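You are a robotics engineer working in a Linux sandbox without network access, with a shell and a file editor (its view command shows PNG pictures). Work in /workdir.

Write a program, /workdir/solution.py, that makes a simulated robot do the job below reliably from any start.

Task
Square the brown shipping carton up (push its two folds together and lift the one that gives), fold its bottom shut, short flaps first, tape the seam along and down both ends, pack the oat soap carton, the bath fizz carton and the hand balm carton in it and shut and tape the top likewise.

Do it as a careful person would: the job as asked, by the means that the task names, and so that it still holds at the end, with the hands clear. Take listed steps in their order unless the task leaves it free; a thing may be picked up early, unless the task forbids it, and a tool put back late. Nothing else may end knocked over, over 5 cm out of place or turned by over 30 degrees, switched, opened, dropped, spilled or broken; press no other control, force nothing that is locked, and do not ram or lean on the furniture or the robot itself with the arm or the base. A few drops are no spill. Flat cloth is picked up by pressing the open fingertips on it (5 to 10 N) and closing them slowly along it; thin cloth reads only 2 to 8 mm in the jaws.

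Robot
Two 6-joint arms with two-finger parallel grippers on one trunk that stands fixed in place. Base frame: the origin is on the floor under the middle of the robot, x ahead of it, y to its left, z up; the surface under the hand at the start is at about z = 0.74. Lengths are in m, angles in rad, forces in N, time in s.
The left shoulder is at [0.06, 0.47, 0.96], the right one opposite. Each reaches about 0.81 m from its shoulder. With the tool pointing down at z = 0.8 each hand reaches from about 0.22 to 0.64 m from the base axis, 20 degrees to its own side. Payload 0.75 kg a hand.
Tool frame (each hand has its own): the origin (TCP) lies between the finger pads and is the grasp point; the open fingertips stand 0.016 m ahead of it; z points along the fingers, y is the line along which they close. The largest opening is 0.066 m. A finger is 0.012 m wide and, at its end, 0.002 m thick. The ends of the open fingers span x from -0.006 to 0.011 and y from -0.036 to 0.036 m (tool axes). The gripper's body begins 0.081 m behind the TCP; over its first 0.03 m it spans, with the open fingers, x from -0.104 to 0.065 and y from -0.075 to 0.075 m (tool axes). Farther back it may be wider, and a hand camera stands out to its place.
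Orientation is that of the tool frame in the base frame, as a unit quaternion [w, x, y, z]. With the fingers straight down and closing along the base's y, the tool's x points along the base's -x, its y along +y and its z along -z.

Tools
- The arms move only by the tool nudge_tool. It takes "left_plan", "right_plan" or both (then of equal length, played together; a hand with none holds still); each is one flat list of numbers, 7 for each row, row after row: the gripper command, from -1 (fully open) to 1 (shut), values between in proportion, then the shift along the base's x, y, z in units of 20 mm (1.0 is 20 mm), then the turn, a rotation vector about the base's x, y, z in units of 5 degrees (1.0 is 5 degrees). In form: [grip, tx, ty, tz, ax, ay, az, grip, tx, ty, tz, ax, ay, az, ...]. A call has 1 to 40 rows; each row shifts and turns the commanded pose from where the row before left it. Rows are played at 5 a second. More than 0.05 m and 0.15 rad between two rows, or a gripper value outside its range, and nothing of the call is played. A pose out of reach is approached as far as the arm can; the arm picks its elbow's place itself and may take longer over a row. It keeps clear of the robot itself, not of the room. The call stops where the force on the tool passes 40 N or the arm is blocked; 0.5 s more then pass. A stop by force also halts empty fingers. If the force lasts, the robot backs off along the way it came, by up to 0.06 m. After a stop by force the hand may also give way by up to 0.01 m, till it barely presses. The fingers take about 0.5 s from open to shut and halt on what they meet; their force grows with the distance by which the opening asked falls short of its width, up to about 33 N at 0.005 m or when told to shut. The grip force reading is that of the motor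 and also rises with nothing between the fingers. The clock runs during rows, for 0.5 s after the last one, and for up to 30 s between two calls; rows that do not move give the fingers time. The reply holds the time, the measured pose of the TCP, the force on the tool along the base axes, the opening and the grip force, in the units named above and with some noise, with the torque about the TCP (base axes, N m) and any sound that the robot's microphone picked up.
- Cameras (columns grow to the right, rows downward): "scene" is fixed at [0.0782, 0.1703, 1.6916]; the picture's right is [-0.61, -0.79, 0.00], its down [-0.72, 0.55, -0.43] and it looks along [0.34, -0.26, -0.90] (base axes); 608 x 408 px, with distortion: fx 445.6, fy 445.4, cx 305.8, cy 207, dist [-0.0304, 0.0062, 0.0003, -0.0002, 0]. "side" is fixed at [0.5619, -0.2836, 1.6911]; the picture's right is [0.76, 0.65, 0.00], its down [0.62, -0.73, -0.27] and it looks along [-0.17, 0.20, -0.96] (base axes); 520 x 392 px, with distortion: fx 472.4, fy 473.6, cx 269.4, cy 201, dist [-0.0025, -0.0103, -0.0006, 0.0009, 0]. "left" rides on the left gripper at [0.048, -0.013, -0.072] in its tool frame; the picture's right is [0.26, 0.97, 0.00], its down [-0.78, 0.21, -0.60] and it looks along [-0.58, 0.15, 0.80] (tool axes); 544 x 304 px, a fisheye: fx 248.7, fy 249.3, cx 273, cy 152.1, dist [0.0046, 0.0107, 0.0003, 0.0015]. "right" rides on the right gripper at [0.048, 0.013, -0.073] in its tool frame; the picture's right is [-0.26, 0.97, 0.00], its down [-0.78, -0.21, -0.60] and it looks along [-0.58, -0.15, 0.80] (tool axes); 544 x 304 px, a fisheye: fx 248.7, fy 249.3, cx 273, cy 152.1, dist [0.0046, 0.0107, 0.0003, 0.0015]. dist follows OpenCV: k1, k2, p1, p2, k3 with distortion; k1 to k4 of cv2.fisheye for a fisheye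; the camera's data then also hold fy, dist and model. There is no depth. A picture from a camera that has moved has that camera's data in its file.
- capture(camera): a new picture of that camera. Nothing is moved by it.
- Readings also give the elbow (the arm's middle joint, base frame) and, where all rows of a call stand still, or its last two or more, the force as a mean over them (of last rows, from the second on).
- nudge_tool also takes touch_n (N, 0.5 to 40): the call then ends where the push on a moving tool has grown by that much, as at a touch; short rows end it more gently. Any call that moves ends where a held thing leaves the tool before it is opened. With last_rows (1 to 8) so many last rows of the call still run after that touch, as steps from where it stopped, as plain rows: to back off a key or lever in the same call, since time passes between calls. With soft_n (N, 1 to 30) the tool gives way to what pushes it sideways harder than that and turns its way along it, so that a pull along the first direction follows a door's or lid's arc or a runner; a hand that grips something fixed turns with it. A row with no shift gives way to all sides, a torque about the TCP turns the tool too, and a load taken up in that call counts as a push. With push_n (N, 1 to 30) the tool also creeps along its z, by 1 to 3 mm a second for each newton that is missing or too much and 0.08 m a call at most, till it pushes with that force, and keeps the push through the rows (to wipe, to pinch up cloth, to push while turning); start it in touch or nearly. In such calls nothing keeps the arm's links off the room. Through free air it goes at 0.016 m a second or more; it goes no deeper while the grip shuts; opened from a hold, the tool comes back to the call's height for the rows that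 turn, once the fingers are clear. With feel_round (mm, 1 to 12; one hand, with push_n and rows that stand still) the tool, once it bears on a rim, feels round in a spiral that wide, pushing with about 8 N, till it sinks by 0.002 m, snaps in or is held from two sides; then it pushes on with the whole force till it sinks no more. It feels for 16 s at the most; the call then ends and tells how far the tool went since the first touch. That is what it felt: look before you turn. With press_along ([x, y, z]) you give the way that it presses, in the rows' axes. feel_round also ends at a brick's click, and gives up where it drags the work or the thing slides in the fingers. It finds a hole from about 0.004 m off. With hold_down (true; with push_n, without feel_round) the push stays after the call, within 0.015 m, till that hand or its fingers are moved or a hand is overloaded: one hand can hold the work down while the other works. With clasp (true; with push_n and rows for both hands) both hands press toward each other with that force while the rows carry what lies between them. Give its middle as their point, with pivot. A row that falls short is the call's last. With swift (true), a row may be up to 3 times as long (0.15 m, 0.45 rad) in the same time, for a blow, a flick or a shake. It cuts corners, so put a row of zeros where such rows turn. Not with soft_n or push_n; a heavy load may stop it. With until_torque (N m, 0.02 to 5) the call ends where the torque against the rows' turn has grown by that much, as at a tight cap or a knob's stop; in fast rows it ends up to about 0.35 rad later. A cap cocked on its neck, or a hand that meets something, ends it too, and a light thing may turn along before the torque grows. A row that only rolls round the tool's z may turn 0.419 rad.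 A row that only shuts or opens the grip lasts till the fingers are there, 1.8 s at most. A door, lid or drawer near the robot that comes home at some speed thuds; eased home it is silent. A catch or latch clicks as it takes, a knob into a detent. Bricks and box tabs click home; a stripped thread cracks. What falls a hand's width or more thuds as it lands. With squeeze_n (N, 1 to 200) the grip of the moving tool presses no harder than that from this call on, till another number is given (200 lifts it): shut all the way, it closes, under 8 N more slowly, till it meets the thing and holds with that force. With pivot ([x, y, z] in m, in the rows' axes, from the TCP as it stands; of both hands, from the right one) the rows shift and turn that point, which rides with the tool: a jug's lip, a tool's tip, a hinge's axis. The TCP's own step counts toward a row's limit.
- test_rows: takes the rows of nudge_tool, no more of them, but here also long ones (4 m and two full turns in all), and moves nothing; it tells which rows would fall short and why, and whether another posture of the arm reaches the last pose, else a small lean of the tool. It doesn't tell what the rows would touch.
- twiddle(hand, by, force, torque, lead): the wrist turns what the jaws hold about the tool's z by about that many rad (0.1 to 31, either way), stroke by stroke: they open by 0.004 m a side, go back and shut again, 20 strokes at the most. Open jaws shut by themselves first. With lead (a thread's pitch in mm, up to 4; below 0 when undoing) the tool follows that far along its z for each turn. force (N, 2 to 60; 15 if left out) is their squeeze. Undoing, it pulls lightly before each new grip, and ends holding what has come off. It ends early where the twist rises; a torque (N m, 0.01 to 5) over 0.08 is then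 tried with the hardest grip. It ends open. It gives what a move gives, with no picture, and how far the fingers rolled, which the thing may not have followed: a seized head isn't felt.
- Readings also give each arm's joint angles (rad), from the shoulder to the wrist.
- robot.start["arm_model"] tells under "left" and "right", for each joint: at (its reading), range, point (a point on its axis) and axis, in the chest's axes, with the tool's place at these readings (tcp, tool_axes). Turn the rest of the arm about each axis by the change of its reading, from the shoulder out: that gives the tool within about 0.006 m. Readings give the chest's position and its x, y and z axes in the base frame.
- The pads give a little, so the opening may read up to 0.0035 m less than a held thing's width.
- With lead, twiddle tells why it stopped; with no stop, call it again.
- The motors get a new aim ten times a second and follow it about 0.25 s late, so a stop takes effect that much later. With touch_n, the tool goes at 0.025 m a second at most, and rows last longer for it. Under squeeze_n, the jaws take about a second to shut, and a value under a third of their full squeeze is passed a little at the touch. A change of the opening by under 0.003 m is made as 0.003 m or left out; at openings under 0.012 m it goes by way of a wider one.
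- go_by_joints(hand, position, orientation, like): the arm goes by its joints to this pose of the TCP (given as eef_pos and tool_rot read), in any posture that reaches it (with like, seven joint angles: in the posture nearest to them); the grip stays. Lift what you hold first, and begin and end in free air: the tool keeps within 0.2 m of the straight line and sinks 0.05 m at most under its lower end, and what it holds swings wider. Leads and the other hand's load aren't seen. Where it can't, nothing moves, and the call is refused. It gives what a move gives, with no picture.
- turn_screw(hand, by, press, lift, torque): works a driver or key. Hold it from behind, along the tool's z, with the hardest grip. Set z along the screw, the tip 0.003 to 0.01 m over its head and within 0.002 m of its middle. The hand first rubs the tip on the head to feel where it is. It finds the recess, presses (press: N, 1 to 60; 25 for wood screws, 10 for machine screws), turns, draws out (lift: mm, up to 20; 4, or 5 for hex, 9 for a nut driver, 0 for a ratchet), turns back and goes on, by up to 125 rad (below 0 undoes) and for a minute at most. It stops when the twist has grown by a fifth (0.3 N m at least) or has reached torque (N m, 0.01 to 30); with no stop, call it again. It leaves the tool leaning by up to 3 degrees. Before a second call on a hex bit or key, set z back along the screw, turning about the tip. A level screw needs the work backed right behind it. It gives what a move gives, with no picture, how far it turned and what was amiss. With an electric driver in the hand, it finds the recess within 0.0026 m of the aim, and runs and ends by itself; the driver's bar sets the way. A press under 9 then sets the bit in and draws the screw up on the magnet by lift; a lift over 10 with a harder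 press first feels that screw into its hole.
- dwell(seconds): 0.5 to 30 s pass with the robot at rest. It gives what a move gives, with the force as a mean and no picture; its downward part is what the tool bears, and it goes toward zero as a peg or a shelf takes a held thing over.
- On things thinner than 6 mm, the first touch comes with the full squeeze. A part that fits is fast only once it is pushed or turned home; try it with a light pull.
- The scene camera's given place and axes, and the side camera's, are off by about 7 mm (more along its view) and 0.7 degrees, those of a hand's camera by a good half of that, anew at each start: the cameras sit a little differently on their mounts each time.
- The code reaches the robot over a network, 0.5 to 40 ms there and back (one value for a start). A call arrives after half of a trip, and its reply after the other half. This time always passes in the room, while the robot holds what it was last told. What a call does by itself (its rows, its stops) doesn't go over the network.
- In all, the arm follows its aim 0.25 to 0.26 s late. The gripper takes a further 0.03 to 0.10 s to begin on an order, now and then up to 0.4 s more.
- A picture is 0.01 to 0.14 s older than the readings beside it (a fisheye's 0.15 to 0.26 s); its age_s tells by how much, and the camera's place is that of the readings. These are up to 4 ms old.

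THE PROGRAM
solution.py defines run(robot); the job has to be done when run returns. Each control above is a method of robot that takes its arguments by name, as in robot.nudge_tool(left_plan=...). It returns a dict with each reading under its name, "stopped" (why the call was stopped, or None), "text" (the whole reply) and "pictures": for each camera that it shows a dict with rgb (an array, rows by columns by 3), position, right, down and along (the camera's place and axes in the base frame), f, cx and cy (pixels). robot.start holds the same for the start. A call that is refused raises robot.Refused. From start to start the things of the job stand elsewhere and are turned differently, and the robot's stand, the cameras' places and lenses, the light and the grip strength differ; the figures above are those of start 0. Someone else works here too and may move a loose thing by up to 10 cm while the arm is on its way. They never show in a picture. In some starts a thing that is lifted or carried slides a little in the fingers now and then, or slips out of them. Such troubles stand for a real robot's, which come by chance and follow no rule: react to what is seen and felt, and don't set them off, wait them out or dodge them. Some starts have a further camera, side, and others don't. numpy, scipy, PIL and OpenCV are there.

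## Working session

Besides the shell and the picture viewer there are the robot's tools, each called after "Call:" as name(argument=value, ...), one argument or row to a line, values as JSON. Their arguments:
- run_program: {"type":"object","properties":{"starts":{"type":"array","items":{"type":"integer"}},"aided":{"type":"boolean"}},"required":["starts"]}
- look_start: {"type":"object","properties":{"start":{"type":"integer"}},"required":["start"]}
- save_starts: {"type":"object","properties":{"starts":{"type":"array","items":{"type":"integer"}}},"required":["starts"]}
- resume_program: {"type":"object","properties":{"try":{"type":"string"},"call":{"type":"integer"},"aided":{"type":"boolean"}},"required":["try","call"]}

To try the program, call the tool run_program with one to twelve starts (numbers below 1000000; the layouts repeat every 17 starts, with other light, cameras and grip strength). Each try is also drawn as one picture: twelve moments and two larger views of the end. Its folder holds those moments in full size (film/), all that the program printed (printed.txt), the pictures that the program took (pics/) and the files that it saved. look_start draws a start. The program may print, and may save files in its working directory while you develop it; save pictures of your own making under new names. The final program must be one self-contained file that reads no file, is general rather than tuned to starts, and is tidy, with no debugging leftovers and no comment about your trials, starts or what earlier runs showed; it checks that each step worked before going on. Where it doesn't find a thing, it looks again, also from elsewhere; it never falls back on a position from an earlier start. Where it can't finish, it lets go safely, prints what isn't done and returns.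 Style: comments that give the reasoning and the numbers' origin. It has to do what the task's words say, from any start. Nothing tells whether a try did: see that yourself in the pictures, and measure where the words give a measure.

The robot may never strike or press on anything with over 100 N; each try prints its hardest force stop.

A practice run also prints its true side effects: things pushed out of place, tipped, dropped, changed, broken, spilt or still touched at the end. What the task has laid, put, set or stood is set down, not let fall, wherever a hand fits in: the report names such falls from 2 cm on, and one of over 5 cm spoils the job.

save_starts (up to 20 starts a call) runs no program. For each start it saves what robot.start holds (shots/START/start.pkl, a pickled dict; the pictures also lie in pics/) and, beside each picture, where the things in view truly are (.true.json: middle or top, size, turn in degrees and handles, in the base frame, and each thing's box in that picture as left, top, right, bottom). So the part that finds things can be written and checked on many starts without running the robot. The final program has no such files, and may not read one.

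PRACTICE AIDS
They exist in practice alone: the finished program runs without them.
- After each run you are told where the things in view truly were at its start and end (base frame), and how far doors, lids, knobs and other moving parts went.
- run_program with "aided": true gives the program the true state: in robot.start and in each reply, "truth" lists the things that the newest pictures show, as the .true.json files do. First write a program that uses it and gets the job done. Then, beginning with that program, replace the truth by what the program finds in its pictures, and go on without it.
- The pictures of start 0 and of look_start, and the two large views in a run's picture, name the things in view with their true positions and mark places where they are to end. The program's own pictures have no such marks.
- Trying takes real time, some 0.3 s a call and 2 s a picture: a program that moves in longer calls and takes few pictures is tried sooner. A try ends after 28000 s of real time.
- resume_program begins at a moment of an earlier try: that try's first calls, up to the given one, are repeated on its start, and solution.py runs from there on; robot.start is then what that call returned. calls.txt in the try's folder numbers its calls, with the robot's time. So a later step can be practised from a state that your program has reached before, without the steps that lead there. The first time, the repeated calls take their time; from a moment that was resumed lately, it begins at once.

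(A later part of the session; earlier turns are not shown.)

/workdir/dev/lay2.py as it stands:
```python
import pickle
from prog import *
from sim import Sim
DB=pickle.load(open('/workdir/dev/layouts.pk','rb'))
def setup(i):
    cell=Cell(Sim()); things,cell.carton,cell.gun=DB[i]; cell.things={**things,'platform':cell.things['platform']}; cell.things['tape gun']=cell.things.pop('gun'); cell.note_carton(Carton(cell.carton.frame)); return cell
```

```bash
cd /workdir; cat src/50_things.py; cat dev/su.py; cat sf
```

```text
# ======================================================================================
# The things on the table. Their sizes were measured in calibrated pictures.
# ======================================================================================

# The carton's frame lies on the table under its middle: u (x) runs along its length, away
# from the left arm, and v (y) across it. Sizes are between the middles of the walls.
HALF_LENGTH, HALF_WIDTH, DEPTH, FLAP, CARD = 0.112, 0.077, 0.101, 0.076, 0.0035
UNDER = 0.004        # the short flaps hinge this much lower, to go under the long ones
RIGHT_FOLD = 0.26    # u of the flat carton's far fold; its near one is at -END
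END = HALF_LENGTH + CARD / 2  # u of an end wall's outer face
# Flap angles from upright, inward: the short ones at -u and +u, the long ones at -v and +v.
OPEN, TUCKED, SHUT = DEG * vec(0, 0, 0, 0), DEG * vec(90, 90, 0, 0), DEG * vec(90, 90, 90, 90)
FALLEN = "bottom near", "bottom far"  # on its side, with its taped bottom toward -v or +v


def flat_shape():
    """The border of the upper layer: a short and a long wall, with slots between their flaps."""
    half = 0.001 * vec((-113, 0, 6), (-113, 50, 6), (-109, 50, 6), (-109, 123.5, 6), (38, 123.5, 11),
                       (38, 51, 11), (42, 51, 12), (42, 126.5, 12), (256, 126.5, 12), (256, 50, 12),
                       (260, 50, 12), (260, 0, 12))
    return np.array([line(a, b) for border in (half, half * (1, -1, 1)) for a, b in zip(border, border[1:])])


def tube_shape(upper, lower):
    """The squared carton about its middle, with the flaps at both ends folded as given.
    A crease that was never folded does not show, so there the flap is part of its wall."""
    plates = []
    for side in -1, 1:
        for long, out, along, half in ((0, side * X, Y, HALF_LENGTH), (1, side * Y, X, HALF_WIDTH)):
            width, rise = HALF_LENGTH + HALF_WIDTH - half, DEPTH / 2 - UNDER * (1 - long)
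            corner, ends = half * out - width * along, []
            for up, angles in (Z, upper), (-Z, lower):
                angle = angles[2 * long + (side > 0)]
                ends.append((rise if angle else rise + FLAP) * up)
                if angle:
                    plates.append(plate(corner + rise * up + 0.002 * along, (2 * width - 0.004) * along,
                                        FLAP * (np.cos(angle) * up - np.sin(angle) * out)))
            plates.append(plate(corner + ends[1], 2 * width * along, ends[0] - ends[1]))
    return np.array(plates)


@dataclass(frozen=True)
class Carton:
    """Where the carton is and how far the work on it has got."""

    frame: Frame
    posture: str = "flat"  # then "lying" (squared), "bottom up" and "upright"; or one of FALLEN
    flaps: np.ndarray = field(default_factory=OPEN.copy)  # those at its upper end
    skew: float = 0.0      # how far its end walls, going up or toward +v, lean toward +u
    taped: bool = False    # at its upper end, so that no flap shows

    def but(self, **changes):
        return replace(self, **changes)

    @property
    def lies(self):
        return self.posture in ("lying", *FALLEN)

    @property
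    def rim(self):
        """Height of the upper long flaps' hinges; bottom up, it stands on its top flaps."""
        return DEPTH + (FLAP if self.posture == "bottom up" else CARD)

    @property
    def mouth(self):
        return self.frame @ Frame(self.rim * Z, np.eye(3))

    @property
    def bottom(self):
        """The frame of its bottom, once that is shut; z points outward."""
        v, z, turn = {"bottom up": (0, self.rim, 0), "upright": (0, CARD, 180), "bottom near": (-DEPTH / 2, HALF_WIDTH, 90),
                      "bottom far": (DEPTH / 2, HALF_WIDTH, -90)}[self.posture]
        return self.frame @ Frame(vec(0, v, z), Rx(turn * DEG))

    def shape(self):
        if self.posture == "flat":
            return flat_shape()
        leaning = np.array([X, Rz(-self.skew) @ Y, Z])
        if self.taped:
            size = vec(2 * END, 2 * HALF_WIDTH + CARD, self.rim + CARD / 2)
            return cuboid(size, size * Z / 2) @ leaning
        shape = tube_shape(SHUT if self.posture == "bottom near" else self.flaps,
                           SHUT if self.posture in ("bottom far", "upright") else OPEN)
        if self.lies:
            return (shape + HALF_WIDTH * Y) @ leaning @ Rx(90 * DEG).T + CARD / 2 * Z
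        return shape @ leaning + (self.rim - DEPTH / 2) * Z

    def outline(self):
        """Points along all its edges."""
        shape = self.frame.world(self.shape())
        return points_on(shape, *stations(shape, 0.02))[0]

    def blocks(self):
        corners = self.shape().reshape(-1, 3)
        return [Block(corners.min(0) - CARD / 2, corners.max(0) + CARD / 2, self.frame)]


def fit_carton(views, guess, spread):
    """The carton as the views show it, the share of its edges found, the doubt about its place,
    and its height error. `spread` is how far off the guess may be."""
    def carton_at(x, y, yaw, height, skew, *flaps):
        return guess.but(frame=on_table(x, y, yaw, height), skew=skew, flaps=flaps * np.sign(guess.flaps))

    def shape_at(*numbers):
        carton = carton_at(*numbers)
        return carton.frame.world(carton.shape())

    (x, y, yaw, height, *angles), found, doubt = fit(
        shape_at, (*guess.frame.p[:2], guess.frame.yaw, 0, guess.skew, *guess.flaps),
        (spread, spread, 5 * spread, 0.003, 10 * spread, *[6 * DEG] * 4), tones(views), (16, 12, 8, 5, 3, 2.5))
    return carton_at(x, y, yaw, 0, *angles), found, doubt[:2].max(), height


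def find_carton(views, expected, reach=0.12, turn=36 * DEG):
    """The carton near where it is expected, the share of its edges found, and its height error."""
    yaws = expected.frame.yaw + np.arange(-turn, turn + DEG, 3 * DEG)
    carton, found, doubt, height = max((fit_carton(views, expected.but(frame=on_table(*place)), 0.01) for place
                                        in likely_places(expected.shape(), views, expected.frame.p, reach, yaws)),
                                       key=lambda result: result[1])
    # One face alone can fit well and still leave the place open.
    return carton, found * (doubt < 0.0015), height


def tape_seen(views, end):
    """For spots along the seam of that end of the carton, and 30 mm down both end walls: whether
    any view shows stuck tape there. It is a deeper orange than the card on either side of it."""
    def shows(view, spot, normal):
        across = end.world(spot + np.outer((-0.008, 0, 0.008, -0.05, -0.042, 0.042, 0.05), Y))
        (warmth,), (valid,) = view.read(view.warmth, view.pixels(across)[None])
        return (unit(view.eye.p - across[1]) @ end.R @ normal > 0.15 and valid[:3].all() and valid[3:].any()
                and np.median(warmth[:3]) - np.median(warmth[3:][valid[3:]]) > 0.2)

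    spots = [(vec(side * END, 0, -down), side * X) for side in (-1, 1) for down in (0.01, 0.02, 0.03)]
    spots += [(vec(u, 0, CARD / 2), Z) for u in np.linspace(-0.1, 0.1, 11)]
    return np.array([any(shows(view, *spot) for view in views) for spot in spots])


# The goods: name, colour of the pack, size. They lie on a board 8 mm thick.
GOODS = {"oat soap carton": ("yellow", vec(0.086, 0.052, 0.032)),
         "bath fizz carton": ("purple", vec(0.104, 0.048, 0.040)),
         "hand balm carton": ("teal", vec(0.128, 0.038, 0.034))}
BOARD = vec(0.18, 0.24, 0.008)


def find_good(views, name, near, reach, floor=TABLE, behind=()):
    """A pack as a block with its long side along x, or None. It may have tipped on its side."""
    colour, size = GOODS[name]
    images, results = painted(views, colour), []
    for patch in patches(images, near, reach, floor + 0.02)[:2]:
        middle = patch.mean(0)
        along = np.linalg.svd(patch - middle, full_matrices=False)[2][0]
        for sides, turn in itertools.product((size, size[[0, 2, 1]]), (0, 35 * DEG, -35 * DEG)):
            def shape_at(*numbers):
                return on_table(*numbers).world(cuboid(sides))

            spread = (0.02, 0.02, 20 * DEG, 0.004)
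            guess = (*middle[:2], np.arctan2(along[1], along[0]) + turn, floor - TABLE + sides[2] / 2)
            numbers, outline, _ = fit(shape_at, guess, spread, images, (20, 12, 8, 5, 3), behind)
            numbers, edges, _ = fit(shape_at, numbers, spread, tones(views), (3, 2.5), behind)
            if outline > 0.3 and edges > 0.5:
                results.append((outline + edges, Block(-sides / 2, sides / 2, on_table(*numbers))))
            if outline + edges > 1.3:
                break
    return max(results, key=lambda result: result[0])[1] if results else None


def find_board(views, goods):
    """The board under the goods, which lie in a row across it."""
    middle = np.mean([good.frame.p for good in goods], 0)
    shape = plate(BOARD * (-0.5, -0.5, 1), BOARD * X, BOARD * Y)[None]
    cover = np.vstack([good.frame.world(cuboid(2 * good.half)) for good in goods])
    fits = [fit(lambda *numbers: on_table(*numbers).world(shape), place, (0.01, 0.01, 3 * DEG), tones(views),
                (8, 5, 3), cover) for place in likely_places(shape, views, middle, 0.06, np.arange(0, 180, 4) * DEG, 2)]
    return Block(BOARD * (-0.5, -0.5, 0), BOARD * (0.5, 0.5, 1), on_table(*max(fits, key=lambda r: r[1])[0]))


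# The tape gun's frame: origin in the middle of its roller, x toward its nose, y toward the
# roll, z along the roller. It lies on its side, with z up.
ROLLER, ROLL = 0.012, vec(-0.1048, 0.0593, 0)
HANDLE, HANDLE_SIZE = vec(-0.2283, 0.0308, 0), vec(0.127, 0.019, 0.0275)
GUN_HEIGHT, GUN_WEIGHT, GUN_MIDDLE = 0.028, 4.5, vec(-0.115, 0.045, 0)
GUN_SHAPE = np.vstack([ring(0.054, ROLL + 0.026 * Z), ring(0.0365, ROLL + 0.0275 * Z), cuboid(HANDLE_SIZE, HANDLE)])


def gun_blocks(frame):
    return [Block(ROLL - (0.052, 0.052, 0.028), ROLL + (0.052, 0.052, 0.029), frame),
            Block(vec(-0.175, -0.002, -0.028), vec(-0.05, 0.06, -0.022), frame),  # side plate
            Block(vec(-0.05, -0.012, -0.028), vec(0.012, 0.03, 0.027), frame),    # tape, roller and blade
            Block(HANDLE - HANDLE_SIZE / 2, HANDLE + HANDLE_SIZE / 2, frame)]


def find_gun(views, near, reach):
    """The frame of the gun as it lies, or None. The red handle and hub give the first guess."""
    results = []
    for patch in patches(painted(views, "red"), near, reach, TABLE + 0.045)[:3]:
        middle = patch.mean(0)
        _, extent, (along, *_) = np.linalg.svd(patch - middle, full_matrices=False)
        for turn in (0, np.pi) if extent[0] > 2 * extent[1] else ():
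            yaw = np.arctan2(along[1], along[0]) + turn
            numbers, found, _ = fit(lambda *n: on_table(*n).world(GUN_SHAPE - HANDLE), (*middle[:2], yaw, GUN_HEIGHT),
                                    (0.015, 0.015, 6 * DEG, 0.003), tones(views), (16, 12, 8, 5, 3, 2.5))
            frame = on_table(*numbers) @ Frame(-HANDLE, np.eye(3))
            if found > 0.55 and patches(painted(views, "orange"), frame(*ROLL), 0.04, TABLE + 0.045):
                results.append((found, frame))
    return max(results, key=lambda result: result[0])[1] if results else None


def find_leaflet(points, random):
    """The instruction sheet that leans behind the work: the steep plane with the most features."""
    points = points[(np.abs(points - (0.75, -0.2, TABLE + 0.15)) < (0.3, 0.45, 0.13)).all(1)]
    trios = points[random.integers(len(points), size=(400, 3))]
    normals = unit(np.cross(trios[:, 1] - trios[:, 0], trios[:, 2] - trios[:, 0]) + 1e-12)
    near = np.abs(normals @ points.T - (normals * trios[:, 0]).sum(1)[:, None]) < 0.004
    face = points[near[np.argmax(near.sum(1) * (np.abs(normals[:, 2]) < 0.8))]]
    back = np.linalg.svd(face - face.mean(0), full_matrices=False)[2][2]
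    frame = Frame(face.mean(0), axes_from(back * np.sign(back[0]), Z))
    low, high = np.percentile(frame.local(face), (0.5, 99.5), axis=0)
    return Block(vec(low[0] - 0.05, low[1] - 0.025, -0.002), vec(high[0] + 0.03, high[1] + 0.025, 0.1), frame)
"""su.py run: stand-up attempts"""
from ld import *
import re
for d in rundirs(sys.argv[1]):
    L=open(d+'/log.txt').read().split('\n'); s=d.split('start')[-1]
    for k,l in enumerate(L):
        if not l.startswith('STEP standing it on its top roll'): continue
        j=next((j for j in range(k+1,len(L)) if L[j].startswith('STEP')),len(L)); seg=L[k:j]
        before=next(x for x in L[k::-1] if ' lW' in x); w0=re.search(r' lW(\d+)',before)[1]
        c=[i for i,x in enumerate(seg) if 'confirm' in x]
        shifts=len(c)-1
        ws=[re.search(r' lW(\d+)',x)[1] for x in seg[:c[-1]] if ' lW' in x] if c else []
        sk=[re.search(r'skew (\S+)',x)[1] for x in L[:k+(c[-1] if c else 0)] if 'find lying' in x]
        car=[x for x in seg[c[-1]:] if 'nu carry' in x and '|' in x] if c else []
        Fs=[' '.join(f"{np.linalg.norm(np.array(m.split(),float)):.0f}" for m in re.findall(r'F\[([^\]]*)\]',x)) for x in car[1:6]]
        after=[re.search(r' lW(\d+)',x)[1] for x in seg if ' lW' in x][-1:]
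        print(s,seg[1].split()[0],'lW',w0,'shifts',shifts,ws[-1:],'seen',sk[-1:],'F',' / '.join(Fs),'->',after,next((x[43:75] for x in seg if x.startswith('PRINT')),'ok'))
#!/bin/bash
# sf run_startN lo hi: compact log without travel and looks
awk -v lo=$2 -v hi=$3 '/^#/{n=substr($1,2)+0} n>=lo&&n<=hi' /workdir/runs/$1/log.txt | grep -v " go \|nu init\|ca init\|nu look\|nu stand_by\|nu follow\|^MARK" | sed "s/the commanded pose.*//; s/ red .*//; s/ flaps \[0 0 0 0\].*//; s/\[-0 /[0 /g; s/ -0\([] ]\)/ 0\1/g; s/0\.\([0-9][0-9][0-9]\)/\1/g; ${G:-s/ \(bath\|cart\|hand\|oat \)\[.*//}" | cut -c1-${W:-150}
```

```bash
cd /workdir/dev; python3 su.py 069; python3 su.py 067; cat hooks.py
```

```text
1 #130 lW 90 shifts 2 ['78'] seen ['12.1'] F 14 15 / 6 10 / 1 4 / 2 4 / 2 3 -> ['70']  cannot find the carton
1 #290 lW 92 shifts 0 ['92'] seen ['-1.3'] F 17 16 / 9 13 / 11 14 / 9 14 / 10 12 -> ['86'] ok
11 #239 lW 90 shifts 1 ['78'] seen ['11.7'] F 13 9 / 9 9 / 8 7 / 4 7 / 13 8 -> ['78']  the hands have no room there
11 #357 lW 92 shifts 2 ['78'] seen ['12.3'] F 14 10 / 8 8 / 13 6 / 10 8 / 4 2 -> ['78']  the hands have no room there
11 #502 lW 93 shifts 1 ['86'] seen ['5.2'] F 16 17 / 9 13 / 11 14 / 13 11 / 12 14 -> ['85'] ok
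12 #136 lW 90 shifts 0 ['90'] seen ['0.3'] F 3 2 / 15 12 / 10 11 / 10 12 / 13 12 -> ['90'] ok
15 #150 lW 90 shifts 1 ['90'] seen ['1.0'] F 13 12 / 9 10 / 8 10 / 10 11 / 10 10 -> ['89'] ok
16 #125 lW 90 shifts 2 ['78'] seen ['12.1'] F 10 11 / 7 10 / 2 4 / 4 2 / 3 2 -> ['73']  cannot find the carton
16 #292 lW 92 shifts 0 ['92'] seen ['-2.2'] F 1 1 / 18 18 / 9 11 / 10 13 / 9 11 -> ['91'] ok
5 #121 lW 90 shifts 0 ['90'] seen ['-0.1'] F 12 13 / 9 11 / 10 15 / 9 11 / 10 13 -> ['87'] ok
6 #107 lW 90 shifts 0 ['90'] seen ['-0.5'] F 16 14 / 9 12 / 11 15 / 11 13 / 11 14 -> ['89'] ok
9 #123 lW 89 shifts 1 ['78'] seen ['11.5'] F 13 11 / 7 8 / 7 7 / 11 9 / 5 6 -> ['78']  the hands have no room there
9 #188 lW 78 shifts 1 ['78'] seen ['11.4'] F 15 14 / 5 8 / 2 4 / 1 3 / 1 1 -> ['82']  cannot find the carton
9 #271 lW 82 shifts 1 ['78'] seen ['12.2'] F 2 1 / 15 15 / 5 8 / 2 3 / 2 2 -> ['72']  cannot find the carton
9 #418 lW 78 shifts 0 ['78'] seen ['70.5'] F 14 16 / 4 6 / 3 4 / 1 3 / 2 4 -> ['73']  cannot find the carton
9 #532 lW 92 shifts 1 ['87'] seen ['2.0'] F 2 3 / 15 15 / 9 12 / 10 13 / 11 13 -> ['88'] ok
10 #122 lW 90 shifts 0 ['90'] seen ['0.7'] F 8 8 / 6 7 / 7 8 / 7 9 / 7 8 -> ['90'] ok
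11 #387 lW 90 shifts 2 ['85'] seen ['5.6'] F 11 8 / 6 8 / 8 8 / 7 7 / 7 6 -> ['83'] ok
12 #136 lW 90 shifts 0 ['90'] seen ['0.2'] F 1 2 / 8 8 / 6 8 / 5 7 / 7 9 -> ['88'] ok
14 #205 lW 90 shifts 1 ['90'] seen ['0.2'] F 8 6 / 6 8 / 6 8 / 6 9 / 5 8 -> ['88'] ok
16 #120 lW 90 shifts 2 ['78'] seen ['12.6'] F 6 19 / 3 6 / 2 3 / 3 2 / 3 2 -> ['81']  cannot find the carton
16 #233 lW 81 shifts 0 ['81'] seen ['79.9'] F 0 2 / 7 7 / 6 5 / 6 6 / 7 6 -> ['78'] ok
3 #140 lW 90 shifts 2 ['78'] seen ['11.2'] F 1 1 / 8 8 / 5 8 / 1 3 / 3 3 -> ['80']  cannot find the carton
3 #253 lW 80 shifts 0 ['80'] seen ['69.6'] F 9 8 / 6 7 / 7 7 / 10 9 / 10 7 -> ['80'] ok
4 #124 lW 90 shifts 0 ['90'] seen ['-0.7'] F 3 1 / 1 0 / 8 9 / 6 8 / 6 8 -> ['86'] ok
5 #139 lW 90 shifts 0 ['90'] seen ['0.1'] F 2 1 / 10 8 / 5 7 / 5 8 / 6 8 -> ['88'] ok
6 #105 lW 90 shifts 0 ['90'] seen ['-0.5'] F 12 10 / 4 7 / 6 8 / 5 8 / 5 9 -> ['89'] ok
7 #122 lW 90 shifts 0 ['90'] seen ['-0.2'] F 10 9 / 8 9 / 7 7 / 8 8 / 7 8 -> ['88'] ok
9 #119 lW 90 shifts 1 ['80'] seen ['8.2'] F 12 10 / 5 10 / 6 9 / 8 10 / 8 9 -> ['79'] ok
"""dev only: logging, saved views, marks"""
import prog,pickle,time,os,traceback,sys
from prog import *
np.set_printoptions(precision=4,suppress=True,linewidth=200)
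S=dict(n=0,truth={},fresh=set(),t=0,views=0)
LOG=open('log.txt','a')
def log(*a): print(*a,file=LOG); LOG.flush()
def f(v,n=0): return '['+' '.join(f'{a:.{n}f}' for a in np.atleast_1d(v))+']'
def state(a): return f"{a.name[0]}{f(a.tip,3)} e{f(-a.miss[:3]*1e3)}{f(turn_of(a.frame.R@a.aim.R.T)/DEG)} F{f(a.force)} w{a.gap*1e3:.0f}"
def who():
    fr=sys._getframe(2)
    while fr.f_code.co_name in('move','_split','call','travel','follow','roll_to','trim','grip','park','__init__','<lambda>','<genexpr>','<listcomp>') and fr.f_back: fr=fr.f_back
    return f'{fr.f_code.co_name}:{fr.f_lineno}'
def carton():
    o=[]
    for k,t in sorted(S['truth'].items()):
        if k not in S['fresh']: continue
        if k=='C': o.append(f"C{t['centre']} y{t['yaw']:.0f} t{t['tilt']:.0f}")
        elif not k.startswith('C') and ('gun' in k or S.get('goods')) and 'board' not in k: o.append(f"{k[:4]}{t['centre']} y{t.get('yaw',0):.0f} t{t.get('tilt',0):.0f}")
        elif k.startswith('C ') and 'now' in t: o.append(k.split()[1][:1]+k.split()[2][0].upper()+f"{t['now']:.0f}")
    return ' '.join(o)
_call=Rig.call
def call(s,control,**k):
    w=who()
    try: r=_call(s,control,**k)
    except Trouble as e: log('REFUSED',w,e); raise
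    S['n']+=1; S['t']=r.get('time',S['t']); S['fresh']=set()
    for t in r.get('truth') or []: n=t['name'].replace('brown shipping carton','C').strip(); S['truth'][n]=t; S['fresh'].add(n)
    arms=[a for a in s.arms if a.name+'_plan' in k or k.get('hand')==a.name]
    extra=[l for l in r['text'].split('\n') if not l.startswith(('left_','right_','chest','time','left joints','right joints','stop'))] if control!='capture' else [carton()]
    log(f"#{S['n']} {control[:2]} {w} t{S['t']:.0f}",' | '.join(state(a) for a in arms),r.get('stopped') or '',*extra)
    if control=='nudge_tool' and S.get('watch') and any(w.startswith(x) for x in S['watch']):
        p=_call(s,'capture',camera='scene'); S['n']+=1; cv2.imwrite(f"s{S['n']:04d}.png",p['pictures']['scene']['rgb'][...,::-1]); S['fresh']=set()
        for t in p.get('truth') or []: n=t['name'].replace('brown shipping carton','C').strip(); S['truth'][n]=t; S['fresh'].add(n)
        T=truth_site(S['truth'],s.carton.posture); M=s.carton.mouth; R=s.right; g=S['truth'].get('red tape gun')
        log(f"      {S['n']} C",f(s.carton.frame.local(T.p)[:2]*1e3),f"{wrapped(T.yaw-M.yaw,np.pi)/DEG:.0f} t{S['truth']['C']['tilt']:.0f}",'R',f(M.local(R.frame(*R.contact))*1e3),f(R.force@M.R),'L',f(M.local(s.left.tip)*1e3),f(s.left.force@M.R),
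            *(['gun err',f((g['centre']-(R.frame@gun_grip(*s.hanging))(-.1448,.0503,0))@M.R*1e3),f((g['handles'][0]-(R.frame@gun_grip(*s.hanging))(-.238,.033,0))@M.R*1e3)] if R.held is not None and g else []))
    return r
Rig.call=call
Rig.__getstate__=lambda s:{k:v for k,v in s.__dict__.items() if k!='robot'}
_init=View.__init__
def init(s,rig,arm,*a,**k):
    _init(s,rig,arm,*a,**k); s.truth={n:S['truth'][n] for n in S['fresh']}; s.n=S['n']; s.lag=(arm.q-arm.wanted,arm.slack.copy()); s.miss=arm.tip-arm.aim.tip
    pickle.dump(s,open(f"v{S['n']:04d}_{arm.name}.pkl",'wb'))
View.__init__=init
def peek(rig,cam='scene'):
    r=rig.call('capture',camera=cam); cv2.imwrite(f"s{S['n']:04d}.png",r['pictures'][cam]['rgb'][...,::-1])
def mark(name,obj): log(f"MARK {name} call {S['n']}"); pickle.dump((obj,{k:v for k,v in S.items() if k in('n','truth','fresh','t')}),open(f'mark_{name}.pk','wb'))
def unmark(path):
    obj,s=pickle.load(open(path,'rb')); S.update(s); return obj
import glob,contextlib
def resume(robot,run,name):
    """the mark of that run whose joint readings match robot.start"""
    best=None
    for p in glob.glob(f'/workdir/runs/{run}*/mark_{name}.pk'):
        c,s=pickle.load(open(p,'rb'))
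        d=sum(np.abs(np.delete(robot.start[a.name+'_joint angles'],2)-a.angles).sum() for a in c.arms)
        if best is None or d<best[0]: best=(d,c,s,p)
    d,c,s,p=best; S.update(s); c.robot=robot; log('resume',p,round(d,4)); assert d<.05
    c.things['platform']=Rig(robot).things['platform']
    return modern(c)
def modern(c):
    for a in getattr(c,'arms',()):
        a.load=a.load or NO_LOAD; a.accepted=a.aim,a.wanted,a.ordered,a.slack
    return c
@contextlib.contextmanager
def guard(cell):
    try: yield
    except Trouble as e: log('TROUBLE',e); print('TROUBLE',e)
_fc=prog.find_carton
def truth_site(T,posture):
    t=T.get('C')
    if not t: return None
    F=on_table(*t['centre'][:2],t['yaw']*DEG)
    return F if posture in('flat','lying') else F@Frame((.077 if posture=='bottom up' else -.077)*Y,np.eye(3))
def find_carton(views,expected,*a,**k):
    t=time.time(); r=_fc(views,expected,*a,**k); c=r[0]; T=truth_site(S['truth'],c.posture)
    log(f"   find {c.posture} n{len(views)} {a} found {r[1]:.2f} at {f(c.frame.p[:2]*1e3)} {c.frame.yaw/DEG:.1f} off {f(expected.frame.local(c.frame.p)[:2]*1e3)} {wrapped(c.frame.yaw-expected.frame.yaw)/DEG:.1f}",f"truth {f(T.local(c.frame.p)[:2]*1e3)} {wrapped(c.frame.yaw-T.yaw,np.pi)/DEG:.1f}" if T else '',f'h{r[2]*1e3:.1f} skew {c.skew/DEG:.1f} flaps {f(c.flaps/DEG)} {time.time()-t:.1f}s'); return r
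prog.find_carton=find_carton
_fit=prog.fit_carton
def fit_carton(views,guess,spread):
    r=_fit(views,guess,spread); c=r[0]
    if spread<.005:
        T=truth_site(S['truth'],c.posture)
        log(f"   confirm {c.posture} found {r[1]:.2f} off {f(guess.frame.local(c.frame.p)[:2]*1e3,1)} {wrapped(c.frame.yaw-guess.frame.yaw)/DEG:.1f}",f"truth {f(T.local(c.frame.p)[:2]*1e3)} {wrapped(c.frame.yaw-T.yaw,np.pi)/DEG:.1f}" if T else '')
    return r
prog.fit_carton=fit_carton
_hg=prog.hold_gun
def hold_gun(cell):
    try: return _hg(cell)
    finally: log('   grip',f(np.r_[cell.hanging[0],np.array(cell.hanging[1:])*1e3],1))
prog.hold_gun=hold_gun

_st=prog.still_there
def still_there(view,frame,shape,name):
    try: r=_st(view,frame,shape,name)
    except Trouble:
        n,fd,_=fit(lambda *n:(frame@Frame(vec(*n[:3]),Rz(n[3]))).world(shape),np.zeros(4),(.003,.003,.001,DEG),tones([view]),(12,8,5,3)); log('   NOT there',name,f(n*1e3,1),round(fd,2)); raise
    t=S['truth'].get(name); log('   there',name[:4],f(frame.local(r.p)*1e3,1),f"{wrapped(r.yaw-frame.yaw)/DEG:.1f}",*(['truth',f((r.p-t['centre'])*1e3),f"{wrapped(r.yaw-t['yaw']*DEG,np.pi)/DEG:.1f}"] if t else [])); return r
prog.still_there=still_there
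T0=time.time()
def _print(*a): log('PRINT',*a); print(f"[#{S['n']} t{S['t']:.0f}]",*a)
def attempt(what,step,cell):
    name=getattr(step,'__name__','pack'); log('STEP',what,name,f'wall {time.time()-T0:.0f}s')
    if S.get('stop') and S['stop'](what,name,cell): mark('stop',cell); raise SystemExit
    try: step(cell); ok=True
    except Trouble as e: _print(f'Trouble while {what}: {e}'); ok=False; S['troubles']=S.get('troubles',0)+1
    except Exception: log(traceback.format_exc()); print(traceback.format_exc()[-400:]); mark('bug',cell); raise SystemExit
    peek(cell); mark(f"{S['n']}",cell)
    if S.get('troubles',0)>S.get('patience',4): raise SystemExit
    return ok
prog.attempt=attempt
def go(robot,cell=None,first=None,**k):
    """the job, from the start or from a mark; first = a step to do before"""
    S['troubles']=0; S.update(k); prog.print=_print
    def once(r,C=prog.Cell): prog.Cell=C; return cell
    try:
        if first and not attempt('first',first,cell): attempt('first',recover,cell)
        if cell: prog.Cell=once
        prog.run(robot)
    except SystemExit: print('stopped at',S['n'])
    print(f"calls {S['n']} t {S['t']:.0f} wall {time.time()-T0:.0f}")
for _n in ('tuck','fold','fetch_gun','run_tape'):
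    def _w(cell,_f=getattr(prog,_n),_n=_n): _f(cell); log('DID',_n); mark(f"{S['n']}",cell)
    setattr(prog,_n,_w)
_sm=Stance.move
def _split(s,ways,**k):
    n=max(len(listed(w)) for w in ways.values())
    if not S.get('split') or n<2 or not any(sys._getframe(i).f_code.co_name in S['split'] for i in (2,3)): return _sm(s,ways,**k)
    for i in range(n): _sm(s,{a:listed(w)[i] for a,w in ways.items()},**{**k,'rest':k.get('rest',1) if i==n-1 else 0})
Stance.move=_split
```

```bash
cd /workdir/dev; cat sites.py; cat ld.py; cd ..; ./sf 069_start9 100 190
```

```text
exec(open('/workdir/dev/ld.py').read())
from lay2 import *
def mock_bring(cell,needs,means=clasping,least=.15,tag=''):
    o=''
    for _ in range(5):
        now=cell.ease(needs,cell.carton.frame)
        site,best=choose_site(cell,needs,means) if now<.55 else (None,0)
        if now>max(least,.6*best) or best<least: break
        cell.note_carton(cell.carton.but(frame=site)); o+='>'
    e=cell.ease(needs,cell.carton.frame)
    print(f' {tag}{o}{fs(cell.carton.frame)} {e:.2f}',why(cell,needs,cell.carton.frame) if e<.5 else '',f'[best {best:.2f}]' if e<least else '',end='',flush=True); return e>least
for i in map(int,sys.argv[1:]):
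    cell=setup(i); print(i,end=':'); t=time.time()
    n=squaring_needs(cell)
    if not mock_bring(cell,n,dragging,.55,'dr') and not mock_bring(cell,n,steering,.4,'st'):
        mock_bring(cell,Needs(steering(cell,cell.carton.frame),Carton(BASE).outline(),n.usual),dragging,tag='dr2'); mock_bring(cell,n,steering,tag='st2')
    if os.environ.get('SQ'): print(f' {time.time()-t:.0f}s'); continue
    cell.note_carton(Carton(cell.carton.frame,'lying',skew=5*DEG)); mock_bring(cell,rolling(cell),tag='roll')
    cell.note_carton(Carton(cell.carton.frame@Frame(vec(.007,-.02,0),np.eye(3)),'bottom up')); mock_bring(cell,closing_needs(cell),tag='close')
    cell.note_carton(cell.carton.but(flaps=SHUT)); mock_bring(cell,rolling(cell),tag='turn')
    cell.sealed=['bottom up']; cell.note_carton(Carton(cell.carton.frame,'upright')); mock_bring(cell,packing_needs(cell),tag='pack'); mock_bring(cell,closing_needs(cell),tag='close')
    print(f' {time.time()-t:.0f}s')
import sys,os; sys.path.insert(0,'/workdir/dev'); os.makedirs('/tmp/dry',exist_ok=True); os.chdir('/tmp/dry')
from hooks import *
import glob
def rundirs(r): return sorted(glob.glob(f'/workdir/runs/{r}*'))
def last(): return sorted(glob.glob('/workdir/runs/*'),key=os.path.getmtime)[-1]
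def load(d,name='survey'): return modern(pickle.load(open(f'{d}/mark_{name}.pk','rb'))[0])
def views_of(d,lo=0,hi=9999): return [pickle.load(open(p,'rb')) for p in sorted(glob.glob(d+'/v0*.pkl')) if lo<=int(p.split('/')[-1][1:5])<=hi]
def truth_of(views): return {k:t for v in views for k,t in v.truth.items()}
def sheet(ims,cols,scale=1,name='/workdir/v/m.png'):
    ims=[cv2.resize(i,None,fx=scale,fy=scale,interpolation=cv2.INTER_AREA if scale<1 else cv2.INTER_CUBIC) for i in ims]
    H=max(i.shape[0] for i in ims);W=max(i.shape[1] for i in ims)
    ims=[cv2.copyMakeBorder(i,0,H-i.shape[0],0,W-i.shape[1],0) for i in ims]
    while len(ims)%cols: ims.append(np.zeros_like(ims[0]))
    cv2.imwrite(name,np.vstack([np.hstack(ims[i:i+cols]) for i in range(0,len(ims),cols)]))
def bgr(v,label=None):
    im=v.rgb[...,::-1].copy()
    if label is not None: cv2.putText(im,str(label),(4,16),0,.55,(0,255,255),1)
    return im
def survey_data():
    for d in rundirs('042')+rundirs('043'):
        rig,views,P=load(d)
        for v in views: v.develop()
        yield d.split('start')[-1],rig,views,P,truth_of(views)
def fr(t): return Frame(vec(*t['centre']),Rz(t['yaw']*DEG))
def draw(v,shape,scale=1.5,im=None,col=(0,0,255),behind=()):
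    if im is None: im=cv2.resize(v.rgb[...,::-1],None,fx=scale,fy=scale,interpolation=cv2.INTER_CUBIC)
    P=points_on(shape,*stations(shape,.005))[0]
    P=P[~hidden(v.eye.p,P,np.array([*shape,*behind]))&(v.eye.local(P)[:,2]>.02)]
    for u in v.pixels(P): cv2.circle(im,tuple(int(round(c*16)) for c in (u+.5)*scale-.5),12,col,-1,cv2.LINE_AA,4)
    return im
def why(cell,needs,site):
    o=[]
    for n_,way in enumerate(needs.ways):
        arm=way.arm; e,style,b=cell.judge(way,site); aims=[a.within(site,*style) for a in way.aims]
        room,b=arm.best_bend(aims); q=np.array([arm.solve(a.tip,a.R,b) for a in aims])-arm.errors[:6]
        m=np.minimum(q-LOWEST,HIGHEST-q); m[:,4]=np.minimum(m[:,4],abs(q[:,4])); k,j=np.unravel_index(m.argmin(),m.shape)
        w=[(room/10/DEG,f'{arm.name[0]}{n_}.{k}q{j+1}')]
        for k,a in enumerate(aims):
            P=arm.shape(arm.solve(a.tip,a.R,b),a.gap,way.held,bare=.03)
            if way.load[1]: w.append((arm.reserve(arm.solve(a.tip,a.R,b),way.load)/.8,f'r{n_}.{k}-stall'))
            w+=[(clearance(P,B)/.015,f'{arm.name[0]}{n_}.{k}-{n[:5]}') for n,B in cell.things.items() if n not in way.touches]
        o.append(min(w))
    o+=[(clearance(site.world(needs.swept),B)/.015,f'C-{n[:5]}') for n,B in cell.things.items() if n not in ('carton','table')]
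    return ' '.join(f'{n}:{e:.1f}' for e,n in sorted(o)[:3] if e<1) or 'ok'
def fs(F): return f'({F.p[0]*1e3:.0f} {F.p[1]*1e3:.0f} {F.yaw/DEG:.0f})'
def plan_view(cell,extra=(),name='/workdir/v/m.png',ret=False):
    im=np.full((600,900,3),255,np.uint8); px=lambda p:(int(350-p[1]*700),int(600-p[0]*700))
    for n,B in cell.things.items():
        if n=='table': continue
        for b in B:
            for p in b.skin(.01):
                if p[2]>.735: cv2.circle(im,px(p),0,(0,0,0) if p[2]<.77 else(190,190,190),-1)
    for P,col in extra:
        for p in P: cv2.circle(im,px(p),1,col,-1)
    if ret: return im
    cv2.imwrite(name,im)
#100 nu prise_open:1562 t114 r[372 -419 751] e[-3 1 1][0 1 0] F[1 -1 -2] w0 
#101 nu prise_open:1562 t116 r[373 -419 751] e[-2 1 1][0 0 0] F[1 0 0] w0 
#102 nu prise_open:1562 t117 r[372 -419 750] e[-2 1 0][0 0 0] F[0 -1 1] w0 
#103 nu prise_open:1563 t118 r[374 -411 749] e[-2 -1 -1][0 0 0] F[-1 -1 1] w0 
#104 nu squeeze:1547 t119 l[418 -041 743] e[4 3 3][0 0 0] F[-3 14 8] w0 | r[371 -410 750] e[-4 5 -1][0 1 1] F[-2 -7 0] w0 
#105 nu squeeze:1547 t121 l[421 -042 743] e[6 2 3][0 -1 1] F[2 21 0] w0 | r[370 -411 750] e[-5 4 -1][0 1 2] F[-4 -20 0] w0 
#106 nu squeeze:1547 t124 l[422 -042 743] e[7 2 3][0 0 1] F[3 13 4] w0 | r[373 -399 803] e[-3 7 1][0 0 1] F[0 -11 0] w0 
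#107 nu square:1598 t132 l[421 -042 743] e[7 2 3][0 0 0] F[4 2 2] w0 | r[386 -284 894] e[-2 4 2][0 0 1] F[-4 -2 4] w0 
#108 nu square:1598 t134 l[421 -042 743] e[7 2 3][0 0 1] F[4 2 3] w0 | r[388 -275 895] e[-1 4 1][0 0 1] F[-2 -2 24] w0 
#109 nu bear:502 t135 r[388 -276 894] e[-2 3 1][0 0 0] F[-2 -3 23] w0 
#110 nu square:1602 t139 l[426 047 984] e[2 1 -6][0 0 0] F[0 -1 -2] w0 
#111 nu square:1603 t146 r[399 -161 845] e[-3 0 -5][-1 1 0] F[-2 -4 8] w0 
#112 nu square:1603 t149 r[399 -161 845] e[-3 0 -5][-1 1 0] F[-3 -4 7] w0 
#113 nu square:1605 t155 r[383 -339 942] e[0 -2 1][0 0 0] F[0 -1 -1] w0 
   find lying n2 (0.06,) found 0.72 at [414 -140] -97.2 off [-18 10] -1.1 truth [-5 3] -0.2 h1.9 skew -0.4
#122 ca peek:47 t162   C[411, -145, 742] y-97 t0 bB0 bT0 bW91 fB0 fT0 lB0 lT0 lW89 rB-0 rT-0 rW89
STEP standing it on its top roll wall 158s
   confirm lying found 0.80 off [-0.3 1.8] 0.1 truth [-5 4] -0.1
#131 nu carry:1445 t172 l[432 -014 827] e[0 -1 2][0 0 -0] F[-2 3 2] w0 | r[400 -268 825] e[0 1 0][0 0 0] F[0 0 1] w0 
#132 nu carry:1446 t173 l[430 -014 823] e[-2 -1 -2][0 0 0] F[1 -1 1] w0 
#133 nu carry:1446 t175 l[434 -013 827] e[2 0 2][0 0 0] F[-4 2 1] w0 
#134 nu carry:1447 t176 l[433 -027 828] e[3 1 3][0 0 0] F[1 10 0] w0 | r[402 -253 825] e[0 1 0][0 0 0] F[-1 -9 0] w0 
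#135 nu carry:1450 t178 l[432 -027 830] e[2 1 -3][0 0 0] F[5 4 -2] w0 | r[401 -253 832] e[-1 1 -1][0 0 0] F[-2 -7 -3] w0 
#136 nu carry:1452 t179 l[432 -027 831] e[2 1 -2][0 0 1] F[4 4 -2] w0 
#137 nu carry:1450 t182 l[359 -045 829] e[2 2 -4][0 0 0] F[-2 3 -3] w0 | r[444 -258 834] e[0 0 1][0 0 0] F[0 -7 -1] w0 
#138 nu carry:1457 t184 l[360 -048 830] e[3 -1 5][-1 0 0] F[-4 9 5] w0 | r[446 -259 826] e[2 -1 1][0 0 0] F[3 -10 1] w0 
#139 nu carry:1458 t186 l[344 -008 900] e[2 3 -5][0 1 0] F[2 -2 -1] w0 | r[460 -296 903] e[0 -2 -2][0 0 -0] F[0 0 -2] w0 
   find lying n2 (0.06,) found 0.74 at [394 -138] -67.0 off [-16 0] 0.5 truth [-3 6] 1.0 h-0.5 skew 11.5
   confirm lying found 0.72 off [0.2 3.1] -0.1 truth [-2 9] 0.9
#156 nu carry:1445 t203 l[356 -032 826] e[2 1 1][0 0 0] F[-1 2 1] w0 | r[454 -271 825] e[0 0 0][0 0 0] F[2 0 1] w0 
#157 nu carry:1446 t204 l[353 -035 827] e[0 -2 2][0 0 -0] F[-1 2 1] w0 
#158 nu carry:1446 t205 l[352 -034 823] e[-2 -1 -2][0 0 0] F[-1 0 1] w0 
#159 nu carry:1447 t207 l[359 -048 826] e[0 0 1][0 0 -0] F[-6 12 0] w0 | r[448 -258 822] e[0 -1 -3][0 0 0] F[8 -8 0] w0 
#160 nu carry:1450 t208 l[358 -047 827] e[-2 0 -6][0 0 0] F[-2 6 -2] w0 | r[446 -258 829] e[-2 -1 -4][0 1 0] F[3 -7 -2] w0 
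#161 nu carry:1452 t210 l[357 -048 833] e[-2 0 0][0 0 0] F[-2 6 -2] w0 | r[446 -257 833] e[-3 0 0][0 1 0] F[3 -6 -3] w0 
#162 nu carry:1450 t211 l[353 -064 842] e[1 -1 9][0 0 -0] F[-4 10 4] w0 | r[429 -275 834] e[-1 1 1][0 1 0] F[6 -6 -2] w0 
#163 nu carry:1457 t213 l[352 -064 829] e[0 -2 4][-1 0 0] F[-1 5 2] w0 | r[431 -278 825] e[1 -2 0][0 0 -0] F[3 -5 0] w0 
#164 nu carry:1458 t216 l[336 -023 896] e[-2 2 -9][1 1 0] F[1 -3 -1] w0 | r[444 -316 903] e[0 -2 -2][0 0 0] F[0 0 -2] w0 
   find lying n2 (0.06,) found 0.81 at [382 -155] -70.3 off [1 -4] -0.3 truth [-2 4] 0.7 h1.6 skew 12.1
PRINT Trouble while standing it on its top: the hands have no room there
#173 ca peek:47 t222   C[378, -159, 742] y-71 t0 bB0 bT0 bW102 fB0 fT0 lB0 lT0 lW78 rB-0 rT-0 rW78
STEP squaring the carton up recover wall 217s
#174 nu back_off:2238 t224 l[268 -016 977] e[-1 -2 -3][0 0 0] F[2 -4 -1] w66 | r[401 -344 1.004] e[0 0 1][0 0 0] F[-3 0 -1] w66 
   find lying n4 (0.12,) found 0.70 at [382 -155] -70.4 off [0 1] -0.1 truth [-3 5] 0.6 h0.2 skew 11.4
   find flat n4 (0.12,) found 0.15 at [507 -38] -107.6 off [-68 157] -37.3 truth [-72 161] -36.6 h-3.8 skew 0.0
   find bottom up n4 (0.12,) found 0.13 at [507 -41] -41.3 off [-66 156] 29.0 truth [-70 83] 29.7 h-2.1 skew 11.5
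   find lying n4 (0.12,) found 0.70 at [382 -155] -70.4 off [0 1] -0.1 truth [-3 5] 0.6 h0.3 skew 11.4
   find lying n4 (0.12,) found 0.68 at [382 -155] -70.4 off [0 1] -0.1 truth [-3 5] 0.6 h0.4 skew 11.5
   find lying n4 (0.12,) found 0.40 at [351 -128] -71.0 off [-36 -19] -0.7 truth [-38 -15] 0.0 h9.9 skew 25.5
   find lying n4 (0.12,) found 0.18 at [337 -170] -69.9 off [-1 -46] 0.4 truth [-3 -42] 1.1 h2.3 skew 42.0
   find lying n4 (0.12,) found 0.14 at [348 -27] -90.0 off [-132 12] -19.7 truth [-134 15] -19.0 h1.7 skew 66.6
#187 ca peek:47 t235   C[378, -159, 742] y-71 t0 bB0 bT0 bW102 fB0 fT0 lB0 lT0 lW78 rB-0 rT-0 rW78
STEP standing it on its top roll wall 232s
```

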